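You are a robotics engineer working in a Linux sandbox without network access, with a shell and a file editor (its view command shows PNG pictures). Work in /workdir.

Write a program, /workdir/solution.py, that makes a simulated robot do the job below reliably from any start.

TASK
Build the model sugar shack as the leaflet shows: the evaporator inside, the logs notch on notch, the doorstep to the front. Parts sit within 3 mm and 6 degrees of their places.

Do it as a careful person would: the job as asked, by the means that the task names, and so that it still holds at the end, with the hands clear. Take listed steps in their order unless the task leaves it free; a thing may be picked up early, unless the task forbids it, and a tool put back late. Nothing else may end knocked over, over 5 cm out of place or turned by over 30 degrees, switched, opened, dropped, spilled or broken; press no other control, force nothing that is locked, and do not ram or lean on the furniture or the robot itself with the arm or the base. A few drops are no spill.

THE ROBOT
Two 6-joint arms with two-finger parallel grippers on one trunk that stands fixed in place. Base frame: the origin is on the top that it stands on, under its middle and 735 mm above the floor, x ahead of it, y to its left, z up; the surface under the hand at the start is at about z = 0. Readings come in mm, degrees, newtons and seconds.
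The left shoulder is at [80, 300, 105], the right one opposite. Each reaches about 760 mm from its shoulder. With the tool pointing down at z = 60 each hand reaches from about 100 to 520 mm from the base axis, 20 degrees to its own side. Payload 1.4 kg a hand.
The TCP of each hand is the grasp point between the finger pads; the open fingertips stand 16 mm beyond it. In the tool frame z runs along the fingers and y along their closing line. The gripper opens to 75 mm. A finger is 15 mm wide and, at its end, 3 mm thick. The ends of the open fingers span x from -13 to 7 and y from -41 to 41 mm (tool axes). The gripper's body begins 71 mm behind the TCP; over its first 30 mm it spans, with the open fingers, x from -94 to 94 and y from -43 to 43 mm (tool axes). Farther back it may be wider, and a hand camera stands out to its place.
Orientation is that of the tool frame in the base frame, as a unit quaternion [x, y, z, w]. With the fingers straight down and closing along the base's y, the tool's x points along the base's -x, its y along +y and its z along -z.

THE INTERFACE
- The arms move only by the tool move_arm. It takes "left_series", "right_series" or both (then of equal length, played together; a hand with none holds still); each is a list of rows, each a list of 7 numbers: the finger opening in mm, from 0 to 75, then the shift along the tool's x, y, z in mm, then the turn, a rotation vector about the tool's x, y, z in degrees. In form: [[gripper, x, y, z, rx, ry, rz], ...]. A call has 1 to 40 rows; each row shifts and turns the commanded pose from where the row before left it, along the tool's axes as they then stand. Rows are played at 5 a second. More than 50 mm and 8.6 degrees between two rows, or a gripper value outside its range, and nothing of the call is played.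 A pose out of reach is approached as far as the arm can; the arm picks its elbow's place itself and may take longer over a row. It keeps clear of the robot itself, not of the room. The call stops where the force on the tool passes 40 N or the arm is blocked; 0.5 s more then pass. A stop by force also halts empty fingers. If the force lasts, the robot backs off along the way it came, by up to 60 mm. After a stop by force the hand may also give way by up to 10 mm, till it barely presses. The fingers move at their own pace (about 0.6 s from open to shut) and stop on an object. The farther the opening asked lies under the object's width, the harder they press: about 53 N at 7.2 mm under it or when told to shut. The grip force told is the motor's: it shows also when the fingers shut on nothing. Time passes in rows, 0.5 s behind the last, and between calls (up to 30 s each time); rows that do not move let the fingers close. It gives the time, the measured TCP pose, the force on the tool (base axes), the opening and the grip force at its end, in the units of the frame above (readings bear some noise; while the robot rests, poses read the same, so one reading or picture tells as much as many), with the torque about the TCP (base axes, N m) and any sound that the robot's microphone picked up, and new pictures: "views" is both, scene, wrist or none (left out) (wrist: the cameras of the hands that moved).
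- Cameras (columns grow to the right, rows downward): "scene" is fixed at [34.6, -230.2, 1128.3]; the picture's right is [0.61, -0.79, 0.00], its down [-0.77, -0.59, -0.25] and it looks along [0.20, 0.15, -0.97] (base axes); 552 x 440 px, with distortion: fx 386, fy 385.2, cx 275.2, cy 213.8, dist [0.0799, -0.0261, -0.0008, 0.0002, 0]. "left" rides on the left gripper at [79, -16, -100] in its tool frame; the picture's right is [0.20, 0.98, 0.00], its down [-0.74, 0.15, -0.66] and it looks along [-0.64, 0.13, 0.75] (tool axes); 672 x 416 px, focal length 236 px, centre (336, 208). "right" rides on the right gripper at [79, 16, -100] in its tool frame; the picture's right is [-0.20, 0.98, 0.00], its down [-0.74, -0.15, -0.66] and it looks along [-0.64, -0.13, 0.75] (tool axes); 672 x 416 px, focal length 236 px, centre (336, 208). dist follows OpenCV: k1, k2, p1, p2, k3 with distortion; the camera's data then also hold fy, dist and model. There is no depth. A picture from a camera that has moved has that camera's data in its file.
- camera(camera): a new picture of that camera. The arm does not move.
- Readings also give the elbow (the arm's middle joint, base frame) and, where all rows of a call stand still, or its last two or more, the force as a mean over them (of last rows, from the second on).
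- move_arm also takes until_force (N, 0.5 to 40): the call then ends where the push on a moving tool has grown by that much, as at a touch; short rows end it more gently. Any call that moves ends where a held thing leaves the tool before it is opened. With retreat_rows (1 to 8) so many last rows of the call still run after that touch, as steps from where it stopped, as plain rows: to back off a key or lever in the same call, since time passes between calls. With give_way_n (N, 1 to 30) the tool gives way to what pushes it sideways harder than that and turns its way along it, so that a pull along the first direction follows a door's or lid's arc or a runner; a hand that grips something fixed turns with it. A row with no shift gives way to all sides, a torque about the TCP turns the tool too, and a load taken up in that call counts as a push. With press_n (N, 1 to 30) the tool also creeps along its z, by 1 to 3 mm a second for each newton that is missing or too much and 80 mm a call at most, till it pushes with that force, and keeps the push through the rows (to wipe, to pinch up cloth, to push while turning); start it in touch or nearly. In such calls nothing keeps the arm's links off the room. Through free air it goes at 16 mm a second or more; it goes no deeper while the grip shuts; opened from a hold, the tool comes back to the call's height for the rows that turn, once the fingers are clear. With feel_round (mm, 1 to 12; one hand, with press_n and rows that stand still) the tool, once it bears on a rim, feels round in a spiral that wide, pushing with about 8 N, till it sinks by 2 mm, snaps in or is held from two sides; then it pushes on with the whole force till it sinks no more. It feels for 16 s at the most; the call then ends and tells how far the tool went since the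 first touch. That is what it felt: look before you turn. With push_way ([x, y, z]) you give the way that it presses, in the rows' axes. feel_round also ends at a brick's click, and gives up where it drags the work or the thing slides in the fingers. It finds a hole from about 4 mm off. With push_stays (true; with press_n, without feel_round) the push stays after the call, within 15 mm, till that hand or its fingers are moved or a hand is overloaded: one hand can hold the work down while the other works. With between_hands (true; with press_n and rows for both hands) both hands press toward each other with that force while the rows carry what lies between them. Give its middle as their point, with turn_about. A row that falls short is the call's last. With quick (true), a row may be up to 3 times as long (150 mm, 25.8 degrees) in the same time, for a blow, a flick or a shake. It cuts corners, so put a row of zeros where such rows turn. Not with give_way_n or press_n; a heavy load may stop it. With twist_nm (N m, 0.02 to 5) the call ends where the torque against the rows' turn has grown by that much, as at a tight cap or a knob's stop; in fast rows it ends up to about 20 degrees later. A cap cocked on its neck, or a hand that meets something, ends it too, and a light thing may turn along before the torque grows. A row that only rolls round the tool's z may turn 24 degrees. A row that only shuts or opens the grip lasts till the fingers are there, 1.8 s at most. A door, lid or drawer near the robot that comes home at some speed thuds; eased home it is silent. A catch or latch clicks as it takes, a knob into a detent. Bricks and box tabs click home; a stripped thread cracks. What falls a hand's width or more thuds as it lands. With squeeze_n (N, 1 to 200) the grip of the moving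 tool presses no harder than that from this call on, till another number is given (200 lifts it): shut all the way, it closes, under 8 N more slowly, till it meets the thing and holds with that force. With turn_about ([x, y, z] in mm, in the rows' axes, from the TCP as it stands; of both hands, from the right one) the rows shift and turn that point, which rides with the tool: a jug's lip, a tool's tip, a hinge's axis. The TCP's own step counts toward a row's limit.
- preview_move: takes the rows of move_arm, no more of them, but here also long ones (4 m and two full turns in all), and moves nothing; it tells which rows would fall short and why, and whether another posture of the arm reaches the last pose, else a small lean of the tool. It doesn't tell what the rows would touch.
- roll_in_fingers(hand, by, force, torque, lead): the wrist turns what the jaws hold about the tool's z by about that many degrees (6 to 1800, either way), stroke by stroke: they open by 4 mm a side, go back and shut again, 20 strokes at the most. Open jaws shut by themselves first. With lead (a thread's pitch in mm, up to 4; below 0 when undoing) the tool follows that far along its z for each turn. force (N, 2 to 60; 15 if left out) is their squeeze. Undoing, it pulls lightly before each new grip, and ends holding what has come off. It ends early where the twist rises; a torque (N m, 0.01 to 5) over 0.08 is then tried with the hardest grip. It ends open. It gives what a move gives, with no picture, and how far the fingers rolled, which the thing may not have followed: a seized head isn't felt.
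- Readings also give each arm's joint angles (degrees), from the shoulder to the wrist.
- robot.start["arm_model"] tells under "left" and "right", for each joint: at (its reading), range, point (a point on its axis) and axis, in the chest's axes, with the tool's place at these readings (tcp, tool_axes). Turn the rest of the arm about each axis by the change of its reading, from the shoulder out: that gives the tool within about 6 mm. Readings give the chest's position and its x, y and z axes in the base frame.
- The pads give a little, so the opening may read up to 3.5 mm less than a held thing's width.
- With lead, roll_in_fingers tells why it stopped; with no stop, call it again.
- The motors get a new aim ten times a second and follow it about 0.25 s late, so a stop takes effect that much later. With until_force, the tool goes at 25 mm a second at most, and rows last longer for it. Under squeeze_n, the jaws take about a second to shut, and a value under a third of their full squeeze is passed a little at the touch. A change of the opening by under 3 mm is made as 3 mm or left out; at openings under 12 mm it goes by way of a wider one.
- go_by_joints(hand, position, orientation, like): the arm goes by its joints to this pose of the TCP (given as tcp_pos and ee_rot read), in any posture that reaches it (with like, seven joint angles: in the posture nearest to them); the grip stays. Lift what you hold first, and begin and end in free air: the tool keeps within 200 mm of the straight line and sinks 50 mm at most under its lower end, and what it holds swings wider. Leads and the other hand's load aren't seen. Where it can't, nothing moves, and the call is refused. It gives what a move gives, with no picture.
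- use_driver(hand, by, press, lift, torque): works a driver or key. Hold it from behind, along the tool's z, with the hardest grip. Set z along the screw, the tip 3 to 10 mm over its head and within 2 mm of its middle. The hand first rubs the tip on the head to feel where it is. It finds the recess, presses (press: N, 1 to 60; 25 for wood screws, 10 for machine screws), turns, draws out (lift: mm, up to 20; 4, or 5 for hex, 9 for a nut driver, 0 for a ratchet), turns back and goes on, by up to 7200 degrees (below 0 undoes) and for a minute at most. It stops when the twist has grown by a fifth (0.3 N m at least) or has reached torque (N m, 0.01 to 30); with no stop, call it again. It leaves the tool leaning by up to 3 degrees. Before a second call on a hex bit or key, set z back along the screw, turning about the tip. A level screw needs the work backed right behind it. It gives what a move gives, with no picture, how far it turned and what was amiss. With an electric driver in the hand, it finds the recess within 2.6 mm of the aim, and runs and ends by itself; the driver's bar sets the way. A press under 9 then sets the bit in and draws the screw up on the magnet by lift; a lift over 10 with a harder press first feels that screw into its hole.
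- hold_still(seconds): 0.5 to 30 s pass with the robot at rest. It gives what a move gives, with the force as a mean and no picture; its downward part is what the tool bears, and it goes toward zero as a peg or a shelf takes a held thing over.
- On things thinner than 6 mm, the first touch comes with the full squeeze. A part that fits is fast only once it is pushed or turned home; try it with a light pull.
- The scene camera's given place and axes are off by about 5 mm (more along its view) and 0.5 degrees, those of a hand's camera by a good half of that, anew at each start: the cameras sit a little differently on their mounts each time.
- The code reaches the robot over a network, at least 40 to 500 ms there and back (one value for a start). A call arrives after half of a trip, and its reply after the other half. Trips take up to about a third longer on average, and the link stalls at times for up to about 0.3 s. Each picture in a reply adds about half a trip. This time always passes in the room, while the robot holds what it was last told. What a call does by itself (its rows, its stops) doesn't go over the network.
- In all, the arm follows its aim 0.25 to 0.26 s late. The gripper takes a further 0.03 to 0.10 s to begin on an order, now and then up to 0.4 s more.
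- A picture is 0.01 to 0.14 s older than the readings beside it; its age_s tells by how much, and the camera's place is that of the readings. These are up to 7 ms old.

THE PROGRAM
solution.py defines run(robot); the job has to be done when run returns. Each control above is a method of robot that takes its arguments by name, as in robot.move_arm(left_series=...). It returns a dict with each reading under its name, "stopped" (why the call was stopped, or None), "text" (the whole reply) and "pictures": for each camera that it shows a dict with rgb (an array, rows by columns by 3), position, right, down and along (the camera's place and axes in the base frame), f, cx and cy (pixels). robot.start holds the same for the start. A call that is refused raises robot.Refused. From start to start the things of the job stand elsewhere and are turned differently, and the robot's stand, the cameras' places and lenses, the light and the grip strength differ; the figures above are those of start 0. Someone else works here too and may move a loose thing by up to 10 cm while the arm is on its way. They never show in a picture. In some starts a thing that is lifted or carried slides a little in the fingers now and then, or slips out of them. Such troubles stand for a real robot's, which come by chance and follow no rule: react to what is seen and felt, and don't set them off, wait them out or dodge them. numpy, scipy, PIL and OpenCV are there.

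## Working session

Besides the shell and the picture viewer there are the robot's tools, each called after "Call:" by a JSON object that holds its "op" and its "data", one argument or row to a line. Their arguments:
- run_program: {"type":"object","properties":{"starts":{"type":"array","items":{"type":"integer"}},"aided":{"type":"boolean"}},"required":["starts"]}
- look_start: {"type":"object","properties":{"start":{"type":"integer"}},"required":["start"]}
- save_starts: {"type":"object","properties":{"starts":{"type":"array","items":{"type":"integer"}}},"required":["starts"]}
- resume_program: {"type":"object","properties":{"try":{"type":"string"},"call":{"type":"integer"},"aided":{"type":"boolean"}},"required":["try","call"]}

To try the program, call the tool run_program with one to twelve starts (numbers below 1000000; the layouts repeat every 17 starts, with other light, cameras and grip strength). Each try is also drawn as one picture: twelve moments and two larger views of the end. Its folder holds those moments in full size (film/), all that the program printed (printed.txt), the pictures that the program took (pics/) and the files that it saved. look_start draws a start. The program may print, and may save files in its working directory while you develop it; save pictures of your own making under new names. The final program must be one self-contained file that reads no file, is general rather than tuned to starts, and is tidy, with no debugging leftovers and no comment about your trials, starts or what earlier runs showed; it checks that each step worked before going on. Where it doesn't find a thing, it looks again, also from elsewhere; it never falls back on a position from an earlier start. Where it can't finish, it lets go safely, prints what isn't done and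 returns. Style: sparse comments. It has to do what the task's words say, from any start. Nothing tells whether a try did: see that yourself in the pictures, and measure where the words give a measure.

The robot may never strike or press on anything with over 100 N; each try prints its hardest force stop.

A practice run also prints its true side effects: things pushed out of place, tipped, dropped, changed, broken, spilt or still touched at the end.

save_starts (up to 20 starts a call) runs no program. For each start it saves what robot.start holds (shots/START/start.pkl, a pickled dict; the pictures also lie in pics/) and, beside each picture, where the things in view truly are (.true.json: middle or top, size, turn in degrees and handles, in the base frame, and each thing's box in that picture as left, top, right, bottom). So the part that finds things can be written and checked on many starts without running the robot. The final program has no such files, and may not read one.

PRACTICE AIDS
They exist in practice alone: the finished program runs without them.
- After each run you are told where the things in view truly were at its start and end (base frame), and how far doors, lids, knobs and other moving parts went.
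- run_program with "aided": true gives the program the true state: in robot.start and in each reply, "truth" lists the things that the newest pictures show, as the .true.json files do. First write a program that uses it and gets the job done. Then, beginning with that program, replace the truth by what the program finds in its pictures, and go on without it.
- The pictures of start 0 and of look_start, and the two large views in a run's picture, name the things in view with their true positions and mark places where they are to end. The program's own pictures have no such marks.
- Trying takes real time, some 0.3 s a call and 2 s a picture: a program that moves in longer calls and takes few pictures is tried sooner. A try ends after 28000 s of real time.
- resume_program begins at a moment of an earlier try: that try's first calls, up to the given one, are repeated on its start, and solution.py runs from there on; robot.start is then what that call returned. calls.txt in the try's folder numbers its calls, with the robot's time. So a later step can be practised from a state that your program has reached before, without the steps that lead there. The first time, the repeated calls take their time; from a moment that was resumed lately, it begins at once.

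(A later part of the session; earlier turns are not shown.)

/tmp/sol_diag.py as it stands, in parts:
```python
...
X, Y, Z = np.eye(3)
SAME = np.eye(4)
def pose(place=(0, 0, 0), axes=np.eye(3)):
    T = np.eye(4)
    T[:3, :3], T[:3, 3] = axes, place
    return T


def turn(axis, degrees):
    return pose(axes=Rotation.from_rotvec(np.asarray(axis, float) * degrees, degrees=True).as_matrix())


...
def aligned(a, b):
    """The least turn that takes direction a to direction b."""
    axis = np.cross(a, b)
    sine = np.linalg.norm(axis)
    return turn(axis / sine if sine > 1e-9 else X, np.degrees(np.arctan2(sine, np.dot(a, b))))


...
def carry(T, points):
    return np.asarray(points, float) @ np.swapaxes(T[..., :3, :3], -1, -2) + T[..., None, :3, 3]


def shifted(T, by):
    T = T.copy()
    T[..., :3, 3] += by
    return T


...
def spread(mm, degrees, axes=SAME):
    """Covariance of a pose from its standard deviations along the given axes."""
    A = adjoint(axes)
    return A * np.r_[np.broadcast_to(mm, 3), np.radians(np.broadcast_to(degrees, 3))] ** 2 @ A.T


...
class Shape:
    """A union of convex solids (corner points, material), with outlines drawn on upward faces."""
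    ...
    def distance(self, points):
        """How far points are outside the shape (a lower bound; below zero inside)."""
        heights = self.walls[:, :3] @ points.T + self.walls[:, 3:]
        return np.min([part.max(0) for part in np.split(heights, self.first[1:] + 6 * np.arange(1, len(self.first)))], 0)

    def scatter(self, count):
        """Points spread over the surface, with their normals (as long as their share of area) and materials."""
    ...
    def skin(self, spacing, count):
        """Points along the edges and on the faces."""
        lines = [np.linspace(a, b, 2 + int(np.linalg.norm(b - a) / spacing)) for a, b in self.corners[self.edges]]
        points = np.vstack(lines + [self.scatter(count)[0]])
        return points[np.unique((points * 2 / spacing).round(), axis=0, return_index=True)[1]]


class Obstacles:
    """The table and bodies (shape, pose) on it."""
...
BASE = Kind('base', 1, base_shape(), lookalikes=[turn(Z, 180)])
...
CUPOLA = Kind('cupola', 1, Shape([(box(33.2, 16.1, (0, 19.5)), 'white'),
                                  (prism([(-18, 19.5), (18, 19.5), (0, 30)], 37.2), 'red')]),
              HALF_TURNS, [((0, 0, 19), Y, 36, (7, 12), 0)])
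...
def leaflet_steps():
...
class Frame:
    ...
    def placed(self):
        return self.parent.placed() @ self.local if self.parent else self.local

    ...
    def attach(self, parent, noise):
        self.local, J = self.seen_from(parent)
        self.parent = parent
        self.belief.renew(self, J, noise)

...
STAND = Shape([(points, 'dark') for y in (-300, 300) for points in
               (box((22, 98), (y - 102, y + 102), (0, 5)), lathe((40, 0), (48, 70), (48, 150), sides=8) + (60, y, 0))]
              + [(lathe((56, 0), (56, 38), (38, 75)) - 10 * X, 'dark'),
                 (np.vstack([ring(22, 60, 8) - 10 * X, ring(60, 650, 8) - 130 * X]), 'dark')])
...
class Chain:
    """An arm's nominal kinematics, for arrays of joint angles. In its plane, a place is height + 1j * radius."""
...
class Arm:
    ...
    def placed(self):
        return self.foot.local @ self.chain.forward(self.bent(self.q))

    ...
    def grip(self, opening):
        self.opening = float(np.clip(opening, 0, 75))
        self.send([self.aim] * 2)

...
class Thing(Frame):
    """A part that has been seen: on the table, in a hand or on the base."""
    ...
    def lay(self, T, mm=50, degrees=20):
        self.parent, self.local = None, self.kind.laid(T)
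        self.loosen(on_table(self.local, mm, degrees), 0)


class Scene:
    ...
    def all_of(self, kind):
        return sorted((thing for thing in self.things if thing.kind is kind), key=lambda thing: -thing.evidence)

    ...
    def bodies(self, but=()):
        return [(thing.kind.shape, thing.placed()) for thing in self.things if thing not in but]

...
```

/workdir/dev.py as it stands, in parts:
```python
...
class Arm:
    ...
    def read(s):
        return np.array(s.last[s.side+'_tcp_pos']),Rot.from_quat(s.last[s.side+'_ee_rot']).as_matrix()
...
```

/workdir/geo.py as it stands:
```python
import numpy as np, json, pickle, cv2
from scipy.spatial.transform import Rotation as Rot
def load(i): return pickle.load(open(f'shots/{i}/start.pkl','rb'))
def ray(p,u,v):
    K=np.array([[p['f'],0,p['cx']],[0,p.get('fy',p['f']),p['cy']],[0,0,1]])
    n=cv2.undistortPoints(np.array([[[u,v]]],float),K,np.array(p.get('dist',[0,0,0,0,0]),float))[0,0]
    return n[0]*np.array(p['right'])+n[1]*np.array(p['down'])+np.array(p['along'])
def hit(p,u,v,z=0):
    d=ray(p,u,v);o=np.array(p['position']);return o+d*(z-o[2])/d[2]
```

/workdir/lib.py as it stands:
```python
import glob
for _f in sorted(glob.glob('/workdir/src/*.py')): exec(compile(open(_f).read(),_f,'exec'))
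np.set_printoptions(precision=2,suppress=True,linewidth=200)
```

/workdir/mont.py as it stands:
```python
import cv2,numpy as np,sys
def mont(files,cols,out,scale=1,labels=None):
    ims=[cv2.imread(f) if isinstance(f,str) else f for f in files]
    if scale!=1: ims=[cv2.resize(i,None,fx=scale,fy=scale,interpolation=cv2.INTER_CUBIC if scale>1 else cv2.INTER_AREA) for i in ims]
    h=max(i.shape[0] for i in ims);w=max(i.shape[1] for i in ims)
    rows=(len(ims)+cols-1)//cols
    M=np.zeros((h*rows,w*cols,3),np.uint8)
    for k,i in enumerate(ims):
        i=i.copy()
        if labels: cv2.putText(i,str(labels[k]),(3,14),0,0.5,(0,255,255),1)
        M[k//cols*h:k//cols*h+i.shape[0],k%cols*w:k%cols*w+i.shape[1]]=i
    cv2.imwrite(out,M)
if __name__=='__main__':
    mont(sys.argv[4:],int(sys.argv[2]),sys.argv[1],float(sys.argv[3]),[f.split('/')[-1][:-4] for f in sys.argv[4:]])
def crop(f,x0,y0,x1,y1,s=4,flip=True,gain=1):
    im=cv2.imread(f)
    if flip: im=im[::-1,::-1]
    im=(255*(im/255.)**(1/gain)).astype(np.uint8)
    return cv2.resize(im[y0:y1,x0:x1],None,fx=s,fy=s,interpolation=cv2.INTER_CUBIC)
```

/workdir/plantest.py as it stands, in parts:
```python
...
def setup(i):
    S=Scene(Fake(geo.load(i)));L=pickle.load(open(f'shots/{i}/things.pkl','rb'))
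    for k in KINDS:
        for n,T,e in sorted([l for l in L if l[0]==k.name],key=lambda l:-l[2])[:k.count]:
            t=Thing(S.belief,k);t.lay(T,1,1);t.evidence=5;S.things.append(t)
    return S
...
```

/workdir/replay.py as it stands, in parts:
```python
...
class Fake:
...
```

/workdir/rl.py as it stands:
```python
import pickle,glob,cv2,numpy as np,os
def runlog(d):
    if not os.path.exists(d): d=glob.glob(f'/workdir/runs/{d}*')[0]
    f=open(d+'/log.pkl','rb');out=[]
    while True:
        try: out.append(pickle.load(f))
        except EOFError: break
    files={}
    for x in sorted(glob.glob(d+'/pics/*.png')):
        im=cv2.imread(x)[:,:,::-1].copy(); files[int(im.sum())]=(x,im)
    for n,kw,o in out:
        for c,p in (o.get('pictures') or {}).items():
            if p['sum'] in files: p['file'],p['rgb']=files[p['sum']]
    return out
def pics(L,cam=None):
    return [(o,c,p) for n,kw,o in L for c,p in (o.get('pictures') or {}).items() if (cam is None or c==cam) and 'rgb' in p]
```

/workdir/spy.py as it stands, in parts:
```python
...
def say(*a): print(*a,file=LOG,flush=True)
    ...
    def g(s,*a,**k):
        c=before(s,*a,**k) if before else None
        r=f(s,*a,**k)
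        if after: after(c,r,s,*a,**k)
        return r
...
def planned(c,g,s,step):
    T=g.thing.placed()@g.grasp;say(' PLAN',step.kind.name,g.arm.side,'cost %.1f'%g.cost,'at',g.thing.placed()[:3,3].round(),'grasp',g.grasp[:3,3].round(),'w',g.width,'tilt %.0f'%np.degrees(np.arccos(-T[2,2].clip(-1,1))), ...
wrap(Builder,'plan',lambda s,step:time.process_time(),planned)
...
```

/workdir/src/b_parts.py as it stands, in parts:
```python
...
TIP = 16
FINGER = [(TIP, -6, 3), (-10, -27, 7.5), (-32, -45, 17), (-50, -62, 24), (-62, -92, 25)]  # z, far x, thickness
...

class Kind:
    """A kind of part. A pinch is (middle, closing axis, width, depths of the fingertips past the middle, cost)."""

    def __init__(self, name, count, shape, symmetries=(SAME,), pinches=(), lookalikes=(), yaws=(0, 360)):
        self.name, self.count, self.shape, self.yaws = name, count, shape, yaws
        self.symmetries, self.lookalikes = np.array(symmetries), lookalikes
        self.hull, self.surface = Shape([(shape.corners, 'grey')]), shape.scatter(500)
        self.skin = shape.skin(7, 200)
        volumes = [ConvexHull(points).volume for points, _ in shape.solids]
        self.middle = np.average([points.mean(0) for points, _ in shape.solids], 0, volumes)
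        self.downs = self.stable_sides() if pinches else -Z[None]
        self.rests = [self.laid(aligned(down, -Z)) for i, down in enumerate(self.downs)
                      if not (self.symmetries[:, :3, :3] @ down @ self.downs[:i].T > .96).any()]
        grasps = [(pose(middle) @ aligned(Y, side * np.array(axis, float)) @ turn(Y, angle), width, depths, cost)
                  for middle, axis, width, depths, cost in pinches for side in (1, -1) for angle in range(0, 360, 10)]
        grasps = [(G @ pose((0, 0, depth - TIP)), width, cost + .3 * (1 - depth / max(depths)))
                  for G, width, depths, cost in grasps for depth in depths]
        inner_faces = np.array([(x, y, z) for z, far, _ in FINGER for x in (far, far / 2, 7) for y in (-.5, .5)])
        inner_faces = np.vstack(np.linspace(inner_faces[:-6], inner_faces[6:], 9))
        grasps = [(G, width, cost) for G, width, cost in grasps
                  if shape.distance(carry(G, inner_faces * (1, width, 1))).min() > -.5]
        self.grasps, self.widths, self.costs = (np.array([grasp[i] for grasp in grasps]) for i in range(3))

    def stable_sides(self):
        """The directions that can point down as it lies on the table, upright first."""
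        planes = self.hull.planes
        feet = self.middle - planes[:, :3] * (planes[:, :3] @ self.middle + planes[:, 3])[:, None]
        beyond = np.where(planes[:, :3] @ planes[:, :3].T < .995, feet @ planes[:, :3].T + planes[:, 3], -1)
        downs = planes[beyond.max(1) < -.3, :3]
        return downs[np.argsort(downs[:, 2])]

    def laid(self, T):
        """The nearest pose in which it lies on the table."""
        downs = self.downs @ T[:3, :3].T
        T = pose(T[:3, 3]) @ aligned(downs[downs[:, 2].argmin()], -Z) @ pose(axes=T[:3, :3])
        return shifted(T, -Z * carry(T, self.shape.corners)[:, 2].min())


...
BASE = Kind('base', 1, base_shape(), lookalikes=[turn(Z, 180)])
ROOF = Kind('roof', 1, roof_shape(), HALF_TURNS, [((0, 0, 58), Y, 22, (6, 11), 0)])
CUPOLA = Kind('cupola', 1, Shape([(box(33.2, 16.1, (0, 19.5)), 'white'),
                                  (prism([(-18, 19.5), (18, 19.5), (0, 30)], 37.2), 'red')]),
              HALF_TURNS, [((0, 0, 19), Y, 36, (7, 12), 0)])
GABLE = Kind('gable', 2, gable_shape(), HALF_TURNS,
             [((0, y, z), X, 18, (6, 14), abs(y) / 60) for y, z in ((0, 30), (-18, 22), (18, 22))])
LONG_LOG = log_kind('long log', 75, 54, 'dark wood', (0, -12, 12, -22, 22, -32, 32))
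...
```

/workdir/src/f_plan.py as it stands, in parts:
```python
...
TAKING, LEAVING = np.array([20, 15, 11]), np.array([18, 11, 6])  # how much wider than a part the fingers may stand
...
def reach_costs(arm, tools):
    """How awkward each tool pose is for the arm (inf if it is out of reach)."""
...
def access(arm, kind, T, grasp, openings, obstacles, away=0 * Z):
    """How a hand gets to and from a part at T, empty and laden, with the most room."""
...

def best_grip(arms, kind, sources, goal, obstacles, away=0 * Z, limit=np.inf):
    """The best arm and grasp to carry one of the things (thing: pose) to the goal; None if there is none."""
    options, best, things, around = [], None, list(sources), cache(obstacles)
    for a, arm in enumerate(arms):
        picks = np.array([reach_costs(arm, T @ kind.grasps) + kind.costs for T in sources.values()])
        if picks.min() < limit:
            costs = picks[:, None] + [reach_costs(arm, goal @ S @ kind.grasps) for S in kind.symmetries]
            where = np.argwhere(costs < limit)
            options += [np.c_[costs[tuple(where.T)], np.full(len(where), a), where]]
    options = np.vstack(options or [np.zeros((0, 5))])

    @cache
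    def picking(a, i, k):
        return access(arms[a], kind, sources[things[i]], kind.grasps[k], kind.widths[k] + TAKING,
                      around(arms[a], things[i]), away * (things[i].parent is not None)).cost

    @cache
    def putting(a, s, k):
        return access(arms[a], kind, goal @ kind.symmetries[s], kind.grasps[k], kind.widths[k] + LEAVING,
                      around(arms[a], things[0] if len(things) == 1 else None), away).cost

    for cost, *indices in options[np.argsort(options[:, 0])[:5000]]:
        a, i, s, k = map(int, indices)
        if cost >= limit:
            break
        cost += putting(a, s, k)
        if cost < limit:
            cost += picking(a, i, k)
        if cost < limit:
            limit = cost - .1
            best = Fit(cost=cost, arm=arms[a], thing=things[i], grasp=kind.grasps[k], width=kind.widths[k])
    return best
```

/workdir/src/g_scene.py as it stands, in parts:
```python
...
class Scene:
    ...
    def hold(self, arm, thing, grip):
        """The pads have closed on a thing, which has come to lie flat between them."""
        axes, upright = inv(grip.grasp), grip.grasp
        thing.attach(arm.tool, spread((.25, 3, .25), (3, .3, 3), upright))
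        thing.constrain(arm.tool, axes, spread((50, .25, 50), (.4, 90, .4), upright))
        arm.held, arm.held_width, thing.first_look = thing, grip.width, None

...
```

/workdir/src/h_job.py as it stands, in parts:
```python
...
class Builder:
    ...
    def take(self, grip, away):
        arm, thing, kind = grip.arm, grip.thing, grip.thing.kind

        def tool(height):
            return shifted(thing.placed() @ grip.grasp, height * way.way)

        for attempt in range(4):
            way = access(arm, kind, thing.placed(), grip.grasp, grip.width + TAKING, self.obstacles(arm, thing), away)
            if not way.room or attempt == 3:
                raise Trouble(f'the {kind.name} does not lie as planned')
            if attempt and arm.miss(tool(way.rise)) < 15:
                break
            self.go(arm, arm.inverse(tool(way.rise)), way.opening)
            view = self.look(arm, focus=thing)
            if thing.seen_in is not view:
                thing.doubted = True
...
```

```bash
cd /workdir && cat plantest.py; python3 - <<'EOF'
from lib import *
import pickle
for i in range(17):
    L=pickle.load(open(f'shots/{i}/things.pkl','rb'))
    f=lambda T:'(%d,%d|%d)'%(T[0,3],T[1,3],np.degrees(np.arctan2(T[1,0],T[0,0])))
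    print(i,' '.join(n[:4]+f(T) for n,T,e in L if n in('base','gable','roof','cupola','chimney','barrel')))
import geo
s=geo.load(0);c=Chain(s['arm_model']['left'],np.array(s['chest position']));print(c.limits,c.foot,c.shoulder,c.links,c.tool)
EOF
```

```text
import os;os.environ['OMP_NUM_THREADS']='1';os.environ['OPENBLAS_NUM_THREADS']='1'
from replay import *
from multiprocessing import Pool
def setup(i):
    S=Scene(Fake(geo.load(i)));L=pickle.load(open(f'shots/{i}/things.pkl','rb'))
    for k in KINDS:
        for n,T,e in sorted([l for l in L if l[0]==k.name],key=lambda l:-l[2])[:k.count]:
            t=Thing(S.belief,k);t.lay(T,1,1);t.evidence=5;S.things.append(t)
    return S
def f(i):
    S=setup(i);base=S.all_of(BASE)[0];out=[];t0=time.time()
    obst=lambda arm,thing: Obstacles([(STAND,SAME)]+S.bodies([thing]))
    for st in leaflet_steps():
        src={t:t.placed() for t in S.loose(st.kind)}
        g=best_grip(S.arms,st.kind,src,base.placed()@st.seat,obst,base.placed()[:3,:3]@st.away)
        t=g.thing if g else list(src)[0]
        if g:
            out.append('%s%s%.1f'%(st.kind.name[:2],g.arm.side[0].upper(),g.cost))
        else: out.append(st.kind.name[:2]+'-XXX')
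        t.parent,t.local=base,st.seat
    print('%2d'%i,' '.join(out),'%.0fs'%(time.time()-t0),flush=True)
if __name__=='__main__':
    with Pool(2) as p: p.map(f,[int(a) for a in sys.argv[1:]] or range(17),1)
0 base(336,75|-1) gabl(483,-298|-165) roof(406,-110|-5) barr(134,-128|-137) gabl(478,-404|-103) chim(256,-345|-8) cupo(273,-462|2)
1 base(400,129|-83) roof(470,-98|-86) cupo(404,-334|-53) gabl(208,-297|-61) barr(179,-191|-29) chim(463,-209|116) gabl(626,-249|173)
2 base(372,137|90) chim(449,-316|-172) roof(445,-102|97) cupo(233,65|105) barr(131,-56|101) gabl(293,-304|134) gabl(442,-260|82)
3 base(353,81|-6) roof(359,-115|90) chim(393,-331|-161) barr(361,-250|-64) cupo(94,53|129) gabl(19,-155|128) gabl(243,-330|143)
4 gabl(351,-452|174) roof(445,-307|89) barr(458,-19|0) base(244,-75|45) gabl(527,-490|-102) chim(449,-426|-172) cupo(127,-487|3)
5 chim(369,-430|153) cupo(494,-323|124) barr(389,-279|-85) base(162,-34|-88) roof(393,40|-79) gabl(126,-306|176) gabl(650,-374|-121)
6 base(367,56|3) roof(433,-122|94) chim(345,-380|158) barr(481,-266|-151) cupo(166,74|65) gabl(227,-376|72) gabl(515,-386|111)
7 cupo(487,66|130) gabl(420,-430|65) roof(448,-211|-102) barr(331,-204|-87) gabl(655,-408|-140) base(294,21|-32) chim(246,-382|-179)
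8 cupo(430,60|-91) roof(457,-199|-98) gabl(372,-420|140) gabl(573,-330|166) base(258,19|106) barr(210,-324|110) chim(470,-382|-22)
9 chim(395,-409|90) roof(446,-225|101) gabl(595,-323|-14) barr(461,-428|-115) base(326,-40|176) cupo(308,104|128) gabl(223,-405|77)
10 cupo(524,-17|93) roof(425,-169|-76) barr(424,-445|-175) base(317,47|-162) chim(413,-314|81) gabl(209,-367|-13) gabl(571,-384|3)
11 base(345,69|-98) roof(415,-143|-88) cupo(472,-437|-172) barr(262,-169|18) gabl(142,-102|-4) chim(194,-346|67) gabl(395,-341|177)
12 base(378,84|-90) chim(396,-289|109) gabl(310,-366|12) roof(431,-143|95) gabl(648,-302|172) barr(246,61|33) cupo(170,146|-13)
13 base(378,-121|-86) chim(423,-500|161) gabl(412,-591|177) cupo(407,-407|-4) barr(195,-133|19) gabl(136,-481|-118) roof(615,-460|-156)
14 base(380,-159|7) roof(417,-342|174) gabl(456,-474|-75) cupo(455,-565|-9) barr(573,-606|-69) chim(287,-516|-10) gabl(206,-651|140)
15 base(391,12|112) cupo(370,-427|-94) gabl(348,-190|-110) chim(428,-341|-163) roof(490,-233|-86) gabl(279,-440|-58) barr(264,-336|-22)
16 gabl(333,-415|-85) roof(456,-38|86) chim(379,-264|-92) base(239,64|-18) cupo(486,-226|-163) barr(104,-151|175) gabl(266,-292|-96)
[[-148.  173.]
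 [ -88.  118.]
 [   2.  175.]
 [ -88.   88.]
 [   2.  178.]
 [-118.  118.]] [ 60.1 300.    0. ] (105.1+20.00097366205256j) [264.02 -0.02j 244.96-60.j    74.02 +0.02j] [ 43.96  -0.09 166.32]
```

View /workdir/start0/pics/000_scene.png

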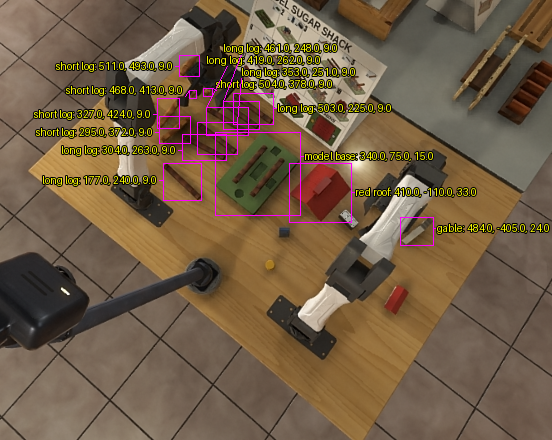

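```bash
cd /workdir && python3 - <<'EOF'
s=open('src/b_parts.py').read()
old=s[s.index('class Kind:'):s.index('    def stable_sides')]
new='''class Kind:
    """A kind of part. A pinch is (middle, closing axis, width, depths of the fingertips past the middle, cost)."""

    def __init__(self, name, count, shape, symmetries=(SAME,), pinches=(), lookalikes=(), yaws=(0, 360), skews=()):
        self.name, self.count, self.shape, self.yaws = name, count, shape, yaws
        self.symmetries, self.lookalikes = np.array(symmetries), lookalikes
        self.hull, self.surface = Shape([(shape.corners, 'grey')]), shape.scatter(500)
        self.skin = shape.skin(7, 200)
        volumes = [ConvexHull(points).volume for points, _ in shape.solids]
        self.middle = np.average([points.mean(0) for points, _ in shape.solids], 0, volumes)
        self.downs = self.stable_sides() if pinches else -Z[None]
        self.rests = [self.laid(aligned(down, -Z)) for i, down in enumerate(self.downs)
                      if not (self.symmetries[:, :3, :3] @ down @ self.downs[:i].T > .96).any()]
        self.grips = [grip for pinch in pinches for grip in self.pinched(*pinch, skews)]
        self.grasps, self.picks, self.costs = (np.array([getattr(grip, name) for grip in self.grips])
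                                               for name in ('grasp', 'pick', 'cost'))

    def pinched(self, middle, axis, width, depths, cost, skews):
        """Tool poses for a pinch. Out of level reach the hand picks askew, and the part tips into the pads."""
        pads = np.array([(x, y, z) for z, far, _ in FINGER for x in (far, far / 2, 7) for y in (-width / 2, width / 2)])
        pads = np.vstack(np.linspace(pads[:-6], pads[6:], 9))
        for side, angle, depth in itertools.product((1, -1), range(0, 360, 10), depths):
            grasp = pose(middle) @ aligned(Y, side * np.array(axis, float)) @ turn(Y, angle) @ pose((depth - TIP) * Z)
            if self.shape.distance(carry(grasp, pads)).min() < -.5:
                continue
            for skew in [0] + [s * skew for skew in skews for s in (-1, 1) if grasp[2, 2] < -.7]:
                tipped = pose(middle) @ turn(np.cross(axis, Z), skew) @ pose(np.negative(middle))
                yield Fit(grasp=grasp, pick=tipped @ grasp, width=width, span=width + .6 * abs(skew),
                          cost=cost + .3 * (1 - depth / max(depths)) + .5 * bool(skew))

'''
s=s.replace(old,new)
s=s.replace("HALF_TURNS, [((0, 0, 58), Y, 22, (6, 11), 0)])","HALF_TURNS, [((0, 0, 58), Y, 22, (6, 11), 0)], skews=(7,))")
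s=s.replace("HALF_TURNS, [((0, 0, 19), Y, 36, (7, 12), 0)])","HALF_TURNS, [((0, 0, 19), Y, 36, (7, 12), 0)], skews=(8, 15))")
s=s.replace("for y, z in ((0, 30), (-18, 22), (18, 22))])","for y, z in ((0, 30), (-18, 22), (18, 22))],\n             skews=(8, 14, 20, 26))")
open('src/b_parts.py','w').write(s)

s=open('src/f_plan.py').read()
s=s.replace("reach_costs(arm, T @ kind.grasps) + kind.costs","reach_costs(arm, T @ kind.picks) + kind.costs")
s=s.replace("sources[things[i]], kind.grasps[k], kind.widths[k] + TAKING,","sources[things[i]], kind.picks[k], kind.grips[k].span + TAKING,")
s=s.replace("kind.grasps[k], kind.widths[k] + LEAVING,","kind.grasps[k], kind.grips[k].width + LEAVING,")
s=s.replace("best = Fit(cost=cost, arm=arms[a], thing=things[i], grasp=kind.grasps[k], width=kind.widths[k])","best = Fit(**{**vars(kind.grips[k]), 'cost': cost}, arm=arms[a], thing=things[i])")
open('src/f_plan.py','w').write(s)
s=open('src/h_job.py').read()
s=s.replace("shifted(thing.placed() @ grip.grasp, height * way.way)","shifted(thing.placed() @ grip.pick, height * way.way)")
s=s.replace("thing.placed(), grip.grasp, grip.width + TAKING,","thing.placed(), grip.pick, grip.span + TAKING,")
open('src/h_job.py','w').write(s)
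s=open('src/g_scene.py').read()
s=s.replace("""        thing.attach(arm.tool, spread((.25, 3, .25), (3, .3, 3), upright))
""","""        thing.local = thing.local @ grip.pick @ axes
        loose = .25 + (grip.span - grip.width) / 5
        thing.attach(arm.tool, spread((loose, 3, loose), (3, loose, 3), upright))
""")
open('src/g_scene.py','w').write(s)
s=open('spy.py').read()
s=s.replace("T=g.thing.placed()@g.grasp;say(","T=g.thing.placed()@g.pick;say(").replace("'w',g.width,","'w',g.width,g.span,")
open('spy.py','w').write(s)
s=open('plantest.py').read()
s=s.replace("out.append('%s%s%.1f'%(st.kind.name[:2],g.arm.side[0].upper(),g.cost))","out.append('%s%s%.1f%s'%(st.kind.name[:2],g.arm.side[0].upper(),g.cost,'~%d'%round((g.span-g.width)/.6) if g.span>g.width else ''))")
open('plantest.py','w').write(s)
EOF
time python3 plantest.py
```

```text
 1 doL0.0 evL0.0 shL0.3 shL0.4 loL0.8 loL1.0 shL0.2 shL0.3 loL0.3 loL0.7 shL0.3 shL0.5 loL0.5 loL0.6 gaL2.5~26 gaR1.8~14 roL2.2~7 cuR2.4 baL0.6 chR1.2 7s
 0 doR0.1 evR0.3 shL0.3 shL0.3 loL0.7 loL1.3 shL0.2 shL0.3 loL0.2 loL0.7 shL0.3 shL0.5 loL0.3 loL0.6 gaR0.2 gaR0.5 roL0.5 cuR1.0 baR0.4 chR2.2 8s
 3 doR0.1 evL0.3 shL0.3 shL0.4 loL0.7 loL1.3 shL0.2 shL0.3 loL0.3 loL0.7 shL0.3 shL0.5 loL0.3 loL0.6 gaL0.1 gaR0.5 roL0.5 cuL0.3 baR0.4 chR2.5 8s
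 2 doL0.1 evL0.5 shL0.3 shL0.3 loL0.7 loL1.1 shL0.3 shL0.2 loL0.2 loL0.7 shL0.4 shL0.7 loL0.3 loL0.6 gaR0.7 gaL4.0~26 roR1.0 cuL0.9 baR0.8 chR3.0 11s
 4 doR0.0 evR0.0 shL0.4 shL0.4 loL0.7 loL1.1 shL0.3 shL0.3 loL0.2 loL0.9 shL0.5 shL0.5 loL0.3 loL1.2 gaR0.4 gaR1.9~8 roR0.3 cuR0.3 baR1.3 chR0.8 12s
 6 doR0.1 evR0.3 shL0.3 shL0.4 loL0.7 loL1.3 shL0.2 shL0.4 loL0.3 loL0.8 shL0.3 shL0.5 loL0.3 loL0.9 gaR0.2 ga-XXX roR0.6 cuL0.6 baR0.8 chR2.5 10s
 5 doR0.0 evR0.0 shL0.3 shL0.3 loL0.7 loL1.0 shL0.2 shL0.2 loL0.3 loL0.7 shL0.2 shL0.7 loL0.3 loL0.8 gaR1.5 ga-XXX roL0.2 cuR0.3 baL1.6 chR0.9 22s
 7 doR0.0 evR0.0 shL0.3 shL0.3 loL0.7 loL1.3 shL0.2 shL0.3 loL0.3 loL0.7 shL0.2 shL0.8 loL0.3 loL0.7 gaR0.2 gaR1.3 ro-XXX cuL0.3 baR0.8 chR1.5 10s
 8 doR0.1 evR0.0 shL0.3 shL0.3 loL0.7 loL1.4 shL0.2 shL0.2 loL0.2 loL0.8 shL0.4 shL0.3 loL0.3 loL1.0 gaR0.2 gaR1.2~8 roR0.4 cuL0.3 baR0.4 chR1.1 9s
10 doL0.2 evR0.8 shL0.3 shL0.3 loL0.7 loL1.1 shL0.3 shL0.2 loL0.3 loL0.6 shL0.3 shL0.3 loL0.3 loL1.3 gaR0.7 gaR1.2~8 roL1.0 cuR1.0 ba-XXX chR0.9 11s
 9 doR0.4 evR0.3 shL0.5 shL0.4 loR1.0 loL1.4 shL0.5 shL0.3 loL0.6 loL0.8 shL0.5 sh-XXX loL0.5 loL0.9 gaR0.2 gaR1.3~14 roR0.5 cuL0.6 ba-XXX chR0.8 14s
11 doL0.0 evL0.3 shL0.3 shL0.4 loL0.8 loL1.0 shL0.2 shL0.3 loL0.3 loL0.5 shL0.3 shL0.3 loL0.5 loL1.0 gaL0.1 gaR0.3 roR0.5 cuR0.6 baL0.5 chR0.9 9s
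12 doL0.0 evL0.3 shL0.3 shL0.4 loL0.8 loL1.0 shL0.2 shL0.3 loL0.3 loL0.7 shL0.3 shL0.3 loL0.5 loL1.0 gaR1.3 gaR2.2~20 roR1.7 cuL0.6 baL0.4 chR1.0 9s
13 doR0.7 evR0.0 shL0.7 shL2.5 loR0.8 loR1.4 shL0.6 sh-XXX loR0.3 loR0.8 shL0.9 shL3.9 loL1.2 loL1.1 gaR0.2 gaR2.4~20 roR1.0 cuR1.0 baL0.8 chR0.9 10s
14 doR0.0 evR0.2 shR0.3 shR1.1 loR0.7 loR1.2 shL0.9 shL1.4 loR0.3 loR1.1 shL0.9 shL1.4 loR1.4 loR1.2 gaR0.2 gaR1.1 roR0.2 cuR0.3 baR1.0 chR0.8 9s
15 doR1.8 evR0.1 shL0.6 shL0.3 loL0.8 loL1.4 shL0.9 shL0.3 loL0.3 loL0.8 shL1.3 shL0.3 loL0.4 loL0.8 gaR0.2 gaR0.5 roR2.9 cuR2.6 baR0.4 chR2.0 9s
16 doR0.0 evR0.0 shL0.3 shL0.3 loL0.7 loL1.0 shL0.2 shL0.2 loL0.2 loL0.5 shL0.3 shL0.9 loL0.2 loL0.6 gaR0.2 gaR0.2 roL0.5 cu-XXX baL0.6 chR1.8 10s
real	1m33.368s
user	2m57.558s
sys	0m0.422s
```

```bash
cd /workdir && cat > puttest.py <<'EOF'
import os;os.environ['OMP_NUM_THREADS']='1';os.environ['OPENBLAS_NUM_THREADS']='1'
from replay import *
from multiprocessing import Pool
def f(i):
    rng=np.random.default_rng(i);S=Scene(Fake(geo.load(0)))
    b=(rng.uniform(160,410),rng.uniform(-160,140),rng.uniform(-180,180)) if i else (239,64,-18)
    base=Thing(S.belief,BASE);base.lay(pose((b[0],b[1],0))@turn(Z,b[2]),1,1);S.things.append(base);out=[]
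    for n,st in enumerate(leaflet_steps()):
        O=Obstacles([(STAND,SAME)]+S.bodies());k=st.kind;goal=base.placed()@st.seat;res=[]
        if n in(0,1,2,4,10,11,12,13) or n>13:
          for arm in S.arms:
            use=[j for j,g in enumerate(k.grips) if g.span==g.width];G=k.grasps[use]
            c=np.array([reach_costs(arm,goal@Sy@G)+k.costs[use] for Sy in k.symmetries]);best=np.inf
            for fl in np.argsort(c.ravel())[:300]:
                s,j=np.unravel_index(fl,c.shape)
                if c[s,j]>=best-.1: break
                best=min(best,c[s,j]+access(arm,k,goal@k.symmetries[s],G[j],k.grips[use[j]].width+LEAVING,O,base.placed()[:3,:3]@st.away).cost)
            res.append(best)
          if min(res)>1.5: out.append('%s%d:%.1f/%.1f'%(k.name[:2],n,*res))
        t=Thing(S.belief,k);t.parent,t.local=base,st.seat;S.things.append(t)
    print('%2d'%i,np.round(b),' '.join(out),flush=True)
if __name__=='__main__':
    with Pool(2) as p: p.map(f,range(int(sys.argv[1])),1)
EOF
time python3 puttest.py 50
```

```text
 0 [239  64 -18] ba18:inf/inf
 1 [ 288.  125. -128.] ba18:inf/inf ch19:inf/inf
 2 [225. -70. 113.] ba18:inf/inf
 3 [181. -89. 108.] ba18:inf/inf
 4 [396.  -7. 171.] ba18:inf/inf
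 5 [361.  82.   6.] ba18:inf/inf
 6 [295. -57. -47.] ba18:inf/inf
 7 [316. 109.  99.] ba18:inf/inf
 8 [242. 136. -65.] ba18:inf/inf
 9 [378. -74.  37.] 
10 [399. -98. 118.] ba18:inf/inf
11 [192. -10.  37.] ba18:inf/inf
13 [376.  97. 112.] ch19:inf/inf
12 [ 223.  124. -112.] ba18:inf/inf
14 [368. -52.  73.] ba18:inf/inf
15 [333.  85. -56.] ba18:inf/inf
16 [ 302.  -31. -146.] ba18:inf/inf
17 [ 371. -112.   21.] ba18:inf/inf
18 [260.  55. -79.] ba18:inf/inf
19 [265. 118. -81.] ba18:inf/inf
21 [355.  22.  76.] ba18:inf/inf
20 [ 230.  -22. -136.] ba18:inf/inf
22 [ 252. -100. -148.] 
23 [ 333.   32. -134.] ba18:inf/inf
25 [ 200. -160. -102.] ba18:inf/inf
24 [243. -38.  27.] ba18:inf/inf
26 [ 283.  -90. -156.] 
27 [ 334.  -66. -136.] 
28 [373. 105.  96.] 
29 [173.  -8.   7.] ba18:inf/inf
30 [ 219.  -31. -147.] ba18:inf/inf ch19:inf/inf
31 [ 386. -140.   62.] ba18:inf/inf
32 [200.  12. -44.] ba18:inf/inf
33 [271.  11. 147.] ba18:inf/inf ch19:inf/inf
34 [161. 102. -93.] ba18:inf/inf
35 [244. -22. 157.] ba18:inf/inf
36 [205. -41. 142.] ba18:inf/inf ch19:inf/inf
38 [281. -85.  79.] ba18:inf/inf
37 [ 336.   39. -155.] ba18:inf/inf
39 [ 285.    2. -131.] ba18:inf/inf
40 [342.  48. 159.] ba18:inf/inf
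41 [ 399.   70. -135.] 
42 [353. -28. 129.] ba18:inf/inf
43 [ 323. -147. -173.] ba18:inf/inf
44 [191. -83. -34.] ba18:inf/inf
45 [303.  -1.  95.] ba18:inf/inf
47 [345.  66. -13.] 
46 [ 386. -137.  -82.] 
48 [257.  19.   5.] ba18:inf/inf
49 [251.  18. -39.] ba18:inf/inf
real	4m36.590s
user	8m56.664s
sys	0m0.769s
```

```bash
cd /workdir && python3 - <<'EOF'
s=open('src/f_plan.py').read()
old=s[s.index('def best_grip'):]
new='''def best_grip(arms, kind, sources, goal, obstacles, away=0 * Z, limit=np.inf):
    """The best arm and grasp to carry one of the things (thing: pose) to the goal; None if there is none."""
    options, best, things, around, known = [], None, list(sources), cache(obstacles), {}
    for a, arm in enumerate(arms):
        picks = np.array([reach_costs(arm, T @ kind.picks) + kind.costs for T in sources.values()])
        if picks.min() < limit:
            costs = picks[:, None] + [reach_costs(arm, goal @ S @ kind.grasps) for S in kind.symmetries]
            where = np.argwhere(costs < limit)
            options += [np.c_[costs[tuple(where.T)], np.full(len(where), a), where]]
    options = np.vstack(options or [np.zeros((0, 5))])

    def squeeze(arm, T, grasp, openings, but, away):
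        key = arm, openings[0], np.int32(np.rint(T @ grasp * (50, 50, 50, 2))).tobytes()
        if key not in known:
            known[key] = access(arm, kind, T, grasp, openings, around(arm, but), away).cost
        return known[key]

    for cost, *indices in options[np.argsort(options[:, 0])]:
        a, i, s, k = map(int, indices)
        arm, thing, grip = arms[a], things[i], kind.grips[k]
        if cost >= limit or len(known) > (500 if best else 3000):
            break
        cost += squeeze(arm, goal @ kind.symmetries[s], grip.grasp, grip.width + LEAVING,
                        thing if len(things) == 1 else None, away)
        if cost < limit:
            cost += squeeze(arm, sources[thing], grip.pick, grip.span + TAKING, thing, away * (thing.parent is not None))
        if cost < limit:
            limit = cost - .1
            best = Fit(**{**vars(grip), 'cost': cost}, arm=arm, thing=thing)
    return best
'''
s=s.replace(old,new)
open('src/f_plan.py','w').write(s)
EOF
time python3 plantest.py 6 9 10 13 16 7 2
python3 - <<'EOF'
from plantest import *
S=setup(16);base=S.all_of(BASE)[0]
print([(t.kind.name,t.placed()[:2,3].round()) for t in S.things if t.kind.count<3])
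for st in leaflet_steps()[:17]:
    t=S.loose(st.kind)[0];t.parent,t.local=base,st.seat
t=S.loose(CUPOLA)[0];O=Obstacles([(STAND,SAME)]+S.bodies([t]))
for arm in S.arms:
    c=reach_costs(arm,t.placed()@CUPOLA.picks);print(arm.side,np.sort(c)[:5])
    for k in np.argsort(c)[:8]:
        g=CUPOLA.grips[k];print(access(arm,CUPOLA,t.placed(),g.pick,g.span+TAKING,O))
    c=np.array([reach_costs(arm,base.placed()@leaflet_steps()[17].seat@s@CUPOLA.grasps) for s in CUPOLA.symmetries]);print(np.sort(c.ravel())[:20])
EOF
```

```text
 6 doR0.1 evR0.3 shL0.3 shL0.4 loL0.7 loL1.3 shL0.2 shL0.4 loL0.3 loL0.8 shL0.3 shL0.5 loL0.3 loL0.9 gaR0.2 ga-XXX roR0.6 cuL0.6 baR0.8 chR2.5 7s
 9 doR0.4 evR0.3 shL0.5 shL0.4 loR1.0 loL1.4 shL0.5 shL0.3 loL0.6 loL0.8 shL0.5 sh-XXX loL0.5 loL0.9 gaR0.2 gaR1.3~14 roR0.5 cuL0.6 ba-XXX chR0.8 9s
10 doL0.2 evR0.8 shL0.3 shL0.3 loL0.7 loL1.1 shL0.3 shL0.2 loL0.3 loL0.6 shL0.3 shL0.3 loL0.3 loL1.3 gaR0.7 gaR1.2~8 roL1.0 cuR1.0 ba-XXX chR0.9 7s
13 doR0.7 evR0.0 shL0.7 shL2.5 loR0.8 loR1.4 shL0.6 sh-XXX loR0.3 loR0.8 shL0.9 shL3.9 loL1.2 loL1.1 gaR0.2 gaR2.4~20 roR1.0 cuR1.0 baL0.8 chR0.9 7s
16 doR0.0 evR0.0 shL0.3 shL0.3 loL0.7 loL1.0 shL0.2 shL0.2 loL0.2 loL0.5 shL0.3 shL0.9 loL0.2 loL0.6 gaR0.2 gaR0.2 roL0.5 cu-XXX baL0.6 chR1.8 6s
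 7 doR0.0 evR0.0 shL0.3 shL0.3 loL0.7 loL1.3 shL0.2 shL0.3 loL0.3 loL0.7 shL0.2 shL0.8 loL0.3 loL0.7 gaR0.2 gaR1.3 ro-XXX cuL0.3 baR0.8 chR1.5 6s
 2 doL0.1 evL0.5 shL0.3 shL0.3 loL0.7 loL1.1 shL0.3 shL0.2 loL0.2 loL0.7 shL0.4 shL0.7 loL0.3 loL0.6 gaR0.7 gaL4.0~26 roR1.0 cuL0.9 baR0.8 chR3.0 7s
[('leaflet', array([560.,  69.])), ('base', array([240.,  64.])), ('roof', array([457., -38.])), ('cupola', array([ 486., -226.])), ('barrel', array([ 105., -152.])), ('door', array([ 295., -101.])), ('gable', array([ 333., -416.])), ('gable', array([ 266., -293.])), ('evaporator', array([ 246., -195.])), ('chimney', array([ 379., -265.]))]
left [inf inf inf inf inf]
namespace(room=0, cost=inf)
namespace(room=0, cost=inf)
namespace(room=0, cost=inf)
namespace(room=0, cost=inf)
namespace(room=0, cost=inf)
namespace(room=0, cost=inf)
namespace(room=0, cost=inf)
namespace(room=0, cost=inf)
[0.12 0.12 0.12 0.12 0.12 0.12 0.12 0.12 0.12 0.12 0.12 0.12 0.12 0.12 0.12 0.12 0.12 0.12 0.12 0.12]
right [0.03 0.03 0.12 0.12 0.27]
namespace(room=0, cost=inf)
namespace(room=0, cost=inf)
namespace(room=0, cost=inf)
namespace(room=0, cost=inf)
namespace(room=0, cost=inf)
namespace(room=0, cost=inf)
namespace(room=np.float64(2.0713367844874675), cost=np.float64(0.857466370051182), opening=np.float64(51.8), way=array([-0.04,  0.13,  0.99]), rise=np.int64(44), lift=np.int64(53))
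namespace(room=np.float64(2.5970579529040982), cost=np.float64(0.6433341431051802), opening=np.float64(60.8), way=array([-0.04,  0.13,  0.99]), rise=np.int64(44), lift=np.int64(53))
[inf inf inf inf inf inf inf inf inf inf inf inf inf inf inf inf inf inf inf inf]
real	0m31.786s
user	0m52.768s
sys	0m0.291s
```

```bash
cd /workdir && ls runs | tail -22; grep -n -B7 "does not lie" runs/010_start0/trace.txt | cut -c1-260 | head -40; cat replay.py dev.py
```

```text
008_start5
008_start6
008_start7
008_start8
009_start10
009_start11
009_start12
009_start13
009_start14
009_start15
009_start16
009_start9
010_start0
010_start8
011_start0
012_start0
013_start0
013_start3
014_start0
015_start0
015_start3
015_start7
214-  CHECK True m0.93 n184 share 1.0 [-0.42 -0.11 -0.34 -2.17  0.49  0.38]
215-STEP 3 short log t241 call 168
216- PLAN short log left cost 0.2 at [291. 377.   9.] grasp [-0.  0. 12.] w 18 tilt 0 spot None cpu 0.2
217-  travel left t245 3 to [293. 379.  49.] q [-14.   5. 118.  56.  91. -20.] err [2.04 2.45 6.02]
218-  grip 38 -> 37.5 0.1
219-  look #32 left call 171 shift [-1.09 -1.03 -0.66 -0.27  0.27 -0.  ] lea1.00 bas0.90 lon0.96 lon0.98 lon0.91 sho1.00 sho0.94 sho0.97 + [] - [] ? []
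220-       base shift rel tool [ 1.38  1.17 -0.57  0.25 -0.27 -0.02]
221: TROUBLE the short log does not lie as planned call 171
222-STEP 3 short log t247 call 171
223- PLAN short log left cost 0.2 at [265. 496.   9.] grasp [ 0.  0. 12.] w 18 tilt 0 spot None cpu 0.1
224-  travel left t250 3 to [267. 497.  50.] q [-38.  12. 109.  58.  91. -34.] err [2.98 0.85 7.  ]
225-  look #33 left call 173 shift [-0.06  0.62  0.08 -0.12  0.01  0.05] lea1.00 lon0.93 lon0.96 lon0.93 lon0.95 lon0.96 sho0.91 + [] - [] ? []
226: TROUBLE the short log does not lie as planned call 173
from lib import *
import geo,json,os,sys,time,pickle
from rl import runlog
from mont import mont
class Fake:
    def __init__(s,start): s.start=start
def survey(i):
    "start, list of (side, reply, command, picture)"
    st=geo.load(i);d=glob.glob(f'/workdir/runs/00[89]_start{i}')[0];out=[]
    if os.path.exists(d+'/log.pkl'):
        L=runlog(d);st=L[0][2];cmd={c:read_pose(st,c) for c in('left','right')};track={c:Arm(Fake(st),c,Belief()) for c in cmd}
        for n,kw,o in L[1:]:
            for c in cmd:
                for r in kw.get(c+'_series',[]): cmd[c]=cmd[c]@twist_pose(np.r_[r[1:4],np.radians(r[4:])])
            if n=='camera': o={**last,**o}
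            last=o
            for c,p in (o.get('pictures') or {}).items(): out.append((c,o,dict(cmd),p))
        return st,out
    def pic(f):
        p=json.load(open(f[:-4]+'.json'));p['rgb']=cv2.imread(f)[:,:,::-1].copy();return p
    M={c:inv(read_pose(st,c))@camera_pose(pic(f'{d}/pics/000_{c}.png')) for c in('left','right')}
    ch={c:Chain(st['arm_model'][c],np.array(st['chest position'])) for c in M}
    for f in sorted(glob.glob(d+'/pics/*.png'))[3:]:
        c=f.split('_')[-1][:-4];p=pic(f);o=dict(st);cmd={}
        for s in M:
            T=camera_pose(p)@inv(M[s]) if s==c else ch[s].forward(np.array([-70*(1 if s=='left' else -1),-12,62,62,90,0.]))
            o[s+'_tcp_pos']=T[:3,3];o[s+'_ee_rot']=Rotation.from_matrix(T[:3,:3]).as_quat();cmd[s]=T
        out.append((c,o,cmd,p))
    return st,out
def draw(view,fits=(),bodies=(),hiders=(),s=1,flip=True,texts=()):
    im=cv2.resize(view.rgb[:,:,::-1].astype(np.uint8),None,fx=s,fy=s,interpolation=cv2.INTER_CUBIC)
    def dot(p,c): cv2.circle(im,tuple(np.int32(((p+.5)*s-.5)*16)),int(4*s+6),c,-1,cv2.LINE_AA,4)
    for f in fits:
        for p,m in zip(f.edges['pixels'],f.matched): dot(p,((255,255,0) if f.thing else (0,255,255)) if m else (255,0,255))
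    if bodies:
        for p in view.edge_points(list(bodies),list(hiders),3)['pixels']: dot(p,(255,255,255))
    if flip: im=im[::-1,::-1].copy()
    for p,t in texts:
        p=(np.array(p)+.5)*s
        if flip: p=np.array(im.shape[1::-1])-p
        cv2.putText(im,t,tuple(np.int32(p)),0,.4,(255,255,255),1)
    return im
NAMES={'model base':'base','red roof':'roof','white cupola':'cupola','model chimney':'chimney'}
def yaw(T): return np.degrees(np.arctan2(T[1,0],T[0,0]))
_match=View.match
def spy_match(s,parts,T,prior,hiders):
    f=_match(s,parts,T,prior,hiders)
    if f: f.kind=parts[0][0];f.thing=None;s.__dict__.setdefault('fits',[]).append(f)
    return f
View.match=spy_match
_learn=Scene.learn
def spy_learn(s,view,thing,fit):
    fit.thing=thing;_learn(s,view,thing,fit)
Scene.learn=spy_learn
def play(i,keep=False):
    st,shots=survey(i);S=Scene(Fake(st));rec=[]
    for a in S.arms: S.calibrate(a,st['pictures'][a.side])
    S.observe(st['pictures']['scene'],S.overhead,[LEAFLET])
    shots=[(c,st,{s:read_pose(st,s) for s in('left','right')},st['pictures'][c]) for c in('left','right')]+shots[:-1]
    for c,o,cmd,p in shots:
        for a in S.arms: a.command=cmd[a.side];a.take(o)
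        arm={a.side:a for a in S.arms}[c];arm.wander();t=time.time()
        v=S.observe(p,arm.camera,KINDS)
        rec.append(dict(c=c,view=v if keep else None,fits=v.__dict__.get('fits',[]),camera=arm.camera.placed(),time=time.time()-t,robot=S.hiders(v,S.things)))
    return S,rec
def truth(i):
    return json.load(open(f'/workdir/shots/{i}/pics/000_scene.true.json'))['things']
def report(i,S):
    err=[];P=[]
    for t in truth(i):
        k=[k for k in KINDS if k.name==NAMES.get(t['name'],t['name'])][0];L=S.all_of(k)
        if not L: continue
        b=min(L,key=lambda x:np.linalg.norm(x.placed()[:2,3]-t['centre'][:2]));T=b.placed()
        P.append(t['centre'][:2]);m=360 if k is BASE else 180
        err.append([*(T[:2,3]-t['centre'][:2]),(yaw(T)-t['yaw']+m/2)%m-m/2])
    err=np.array(err);P=np.array(P)-np.mean(P,0);a=np.radians(np.median(err[:,2]));err[:,0]+=a*P[:,1];err[:,1]-=a*P[:,0]
    print(i,' '.join(k.name[:4]+':'+','.join('%.0f'%t.evidence for t in S.all_of(k))+('' if len(S.all_of(k))==k.count else '!!') for k in KINDS),'err',np.median(err,0).round(1),'max',abs(err-np.median(err,0)).max(0).round(1),flush=True)
def show(rec,ids,s=1,cols=3):
    mont([draw(r['view'],[f for f in r['fits'] if f.thing],s=s,flip=r['c']!='scene',texts=[(f.edges['pixels'].mean(0),'%s %.2f %.1f'%(f.kind.name[:3],f.match,f.colour)) for f in r['fits'] if f.thing]) for r in [rec[k] for k in ids]],cols,'/workdir/view/f.png',1,list(ids))
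if __name__=='__main__':
    i=int(sys.argv[1]);S,rec=play(i,True);report(i,S);print([round(r['time'],1) for r in rec])
    show(rec,[int(a) for a in sys.argv[2:]] or range(6))
import os, sys, time, pickle, glob
import numpy as np
from scipy.spatial.transform import Rotation as Rot
from kin import *

class Log:
    def __init__(s,robot):
        s.r=robot; s.start=robot.start; s.Refused=robot.Refused; s.f=open('log.pkl','wb'); s.put('start',{},robot.start)
    def put(s,name,kw,o):
        d=dict(o)
        if 'pictures' in d and d['pictures']:
            d['pictures']={c:{**{k:v for k,v in p.items() if k!='rgb'},'sum':int(p['rgb'].sum())} for c,p in d['pictures'].items()}
        pickle.dump((name,kw,d),s.f); s.f.flush()
    def __getattr__(s,n):
        def f(**kw):
            o=getattr(s.r,n)(**kw); s.put(n,kw,o); return o
        return f

class Arm:
    def __init__(s,robot,side):
        s.r=robot;s.side=side;s.last=robot.start
        s.k=Kin(robot.start['arm_model'][side],np.array(robot.start['chest position']))
        s.p,s.R=s.read();s.g=75;s.q=s.k.at.copy()
    def read(s):
        return np.array(s.last[s.side+'_tcp_pos']),Rot.from_quat(s.last[s.side+'_ee_rot']).as_matrix()
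    def ok(s,p,R):
        q,e=s.k.ik(np.array(p,float),R)
        return q if e<.1 and (q>=s.k.rng[:,0]+2).all() and (q<=s.k.rng[:,1]-2).all() and q[2]>30 else None
    def go(s,p,R,views='none',step=30,hold=1,joint=False,quiet=False,**kw):
        p=np.array(p,float)
        q=s.ok(p,R)
        if q is None:
            print('unreachable',s.side,p,s.k.ik(p,R)); return None
        rv=Rot.from_matrix(s.R.T@R).as_rotvec()
        n=int(max(1,np.ceil(np.linalg.norm(p-s.p)/step),np.ceil(np.degrees(np.linalg.norm(rv))/7)))
        way=[(s.p+(p-s.p)*i/n,s.R@Rot.from_rotvec(rv*i/n).as_matrix()) for i in range(1,n+1)]
        if joint or any(s.ok(*w) is None for w in way[:-1]):
            n=int(n*1.4)+1
            way=[s.k.fk(s.q+(q-s.q)*i/n) for i in range(1,n)]+[(p,R)]
        rows=[]
        for a,A in way:
            rows.append([s.g,*(s.R.T@(a-s.p)),*np.degrees(Rot.from_matrix(s.R.T@A).as_rotvec())]);s.p,s.R=a,A
        rows+=[[s.g,0,0,0,0,0,0]]*hold
        s.q=q
        s.last=s.r.move_arm(**{s.side+'_series':[[float(x) for x in r] for r in rows]},views=views,**kw)
        a,A=s.read()
        if not quiet: print(s.side[0],s.last['time_s'],p.round(1),'err',(a-p).round(1),np.degrees(Rot.from_matrix(A@R.T).as_rotvec()).round(1),'F',s.last[s.side+'_force'],s.last['stopped'],'dq',(np.array(s.last[s.side+'_joint angles'])[[0,1,3,4,5,6]]-q).round(1))
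        return s.last
    def look(s,at,dist,az,el,off=15,roll=0,views='wrist'):
        "camera at dist from the point; az: heading of view; el: view angle from the vertical; off: angle from tool z"
        d=np.array([np.sin(np.radians(el))*np.cos(np.radians(az)),np.sin(np.radians(el))*np.sin(np.radians(az)),-np.cos(np.radians(el))])
        R=down(az,el-off)@Rot.from_euler('z',roll,degrees=True).as_matrix()
        p=np.array(at)-dist*d-R@np.array([79,-16 if s.side=='left' else 16,-100])
        return p,R

def hand_pts(side,g=75):
    P=[]
    for sg in (-1,1):
        for z in np.linspace(16,-71,9):
            t=(16-z)/87
            for x in (-8-15*t,7+15*t):
                for y in (g/2,g/2+3+30*t): P.append([x,sg*y,z])
    for x in (-30,0,30):
        for y in np.linspace(-70,70,7):
            for z in (-71,-100): P.append([x,y,z])
    for z in (-130,-160,-190,-220):
        for a in range(8): P.append([40*np.cos(a*np.pi/4),40*np.sin(a*np.pi/4),z])
    c=np.array([79,-16 if side=='left' else 16,-100])
    for d in np.array(np.meshgrid([-1,1],[-1,1],[-1,1])).reshape(3,-1).T: P.append(c+15*d)
    return np.array(P,float)
def clear(A,p,R,obs):
    W=hand_pts(A.side,A.g)@R.T+p
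    m=W[:,2].min()
    for x,y,r,h in obs:
        d=np.maximum(np.hypot(W[:,0]-x,W[:,1]-y)-r,W[:,2]-h); m=min(m,d.min())
    return m
def high(A,p,R,z=235):
    az=np.degrees(np.arctan2(p[1]-A.k.pt[0][1],p[0]-60));r=np.clip(np.hypot(p[1]-A.k.pt[0][1],p[0]-60),280,480)
    return np.array([60+r*np.cos(np.radians(az)),A.k.pt[0][1]+r*np.sin(np.radians(az)),z]),down(az,45)
def path_clear(A,a,b,obs):
    rv=Rot.from_matrix(a[1].T@b[1]).as_rotvec()
    W=[(a[0]+(b[0]-a[0])*t,a[1]@Rot.from_rotvec(rv*t).as_matrix()) for t in np.linspace(0,1,12)]
    if any(A.ok(*w) is None for w in W): return -1
    return min(clear(A,*w,obs) for w in W)
```

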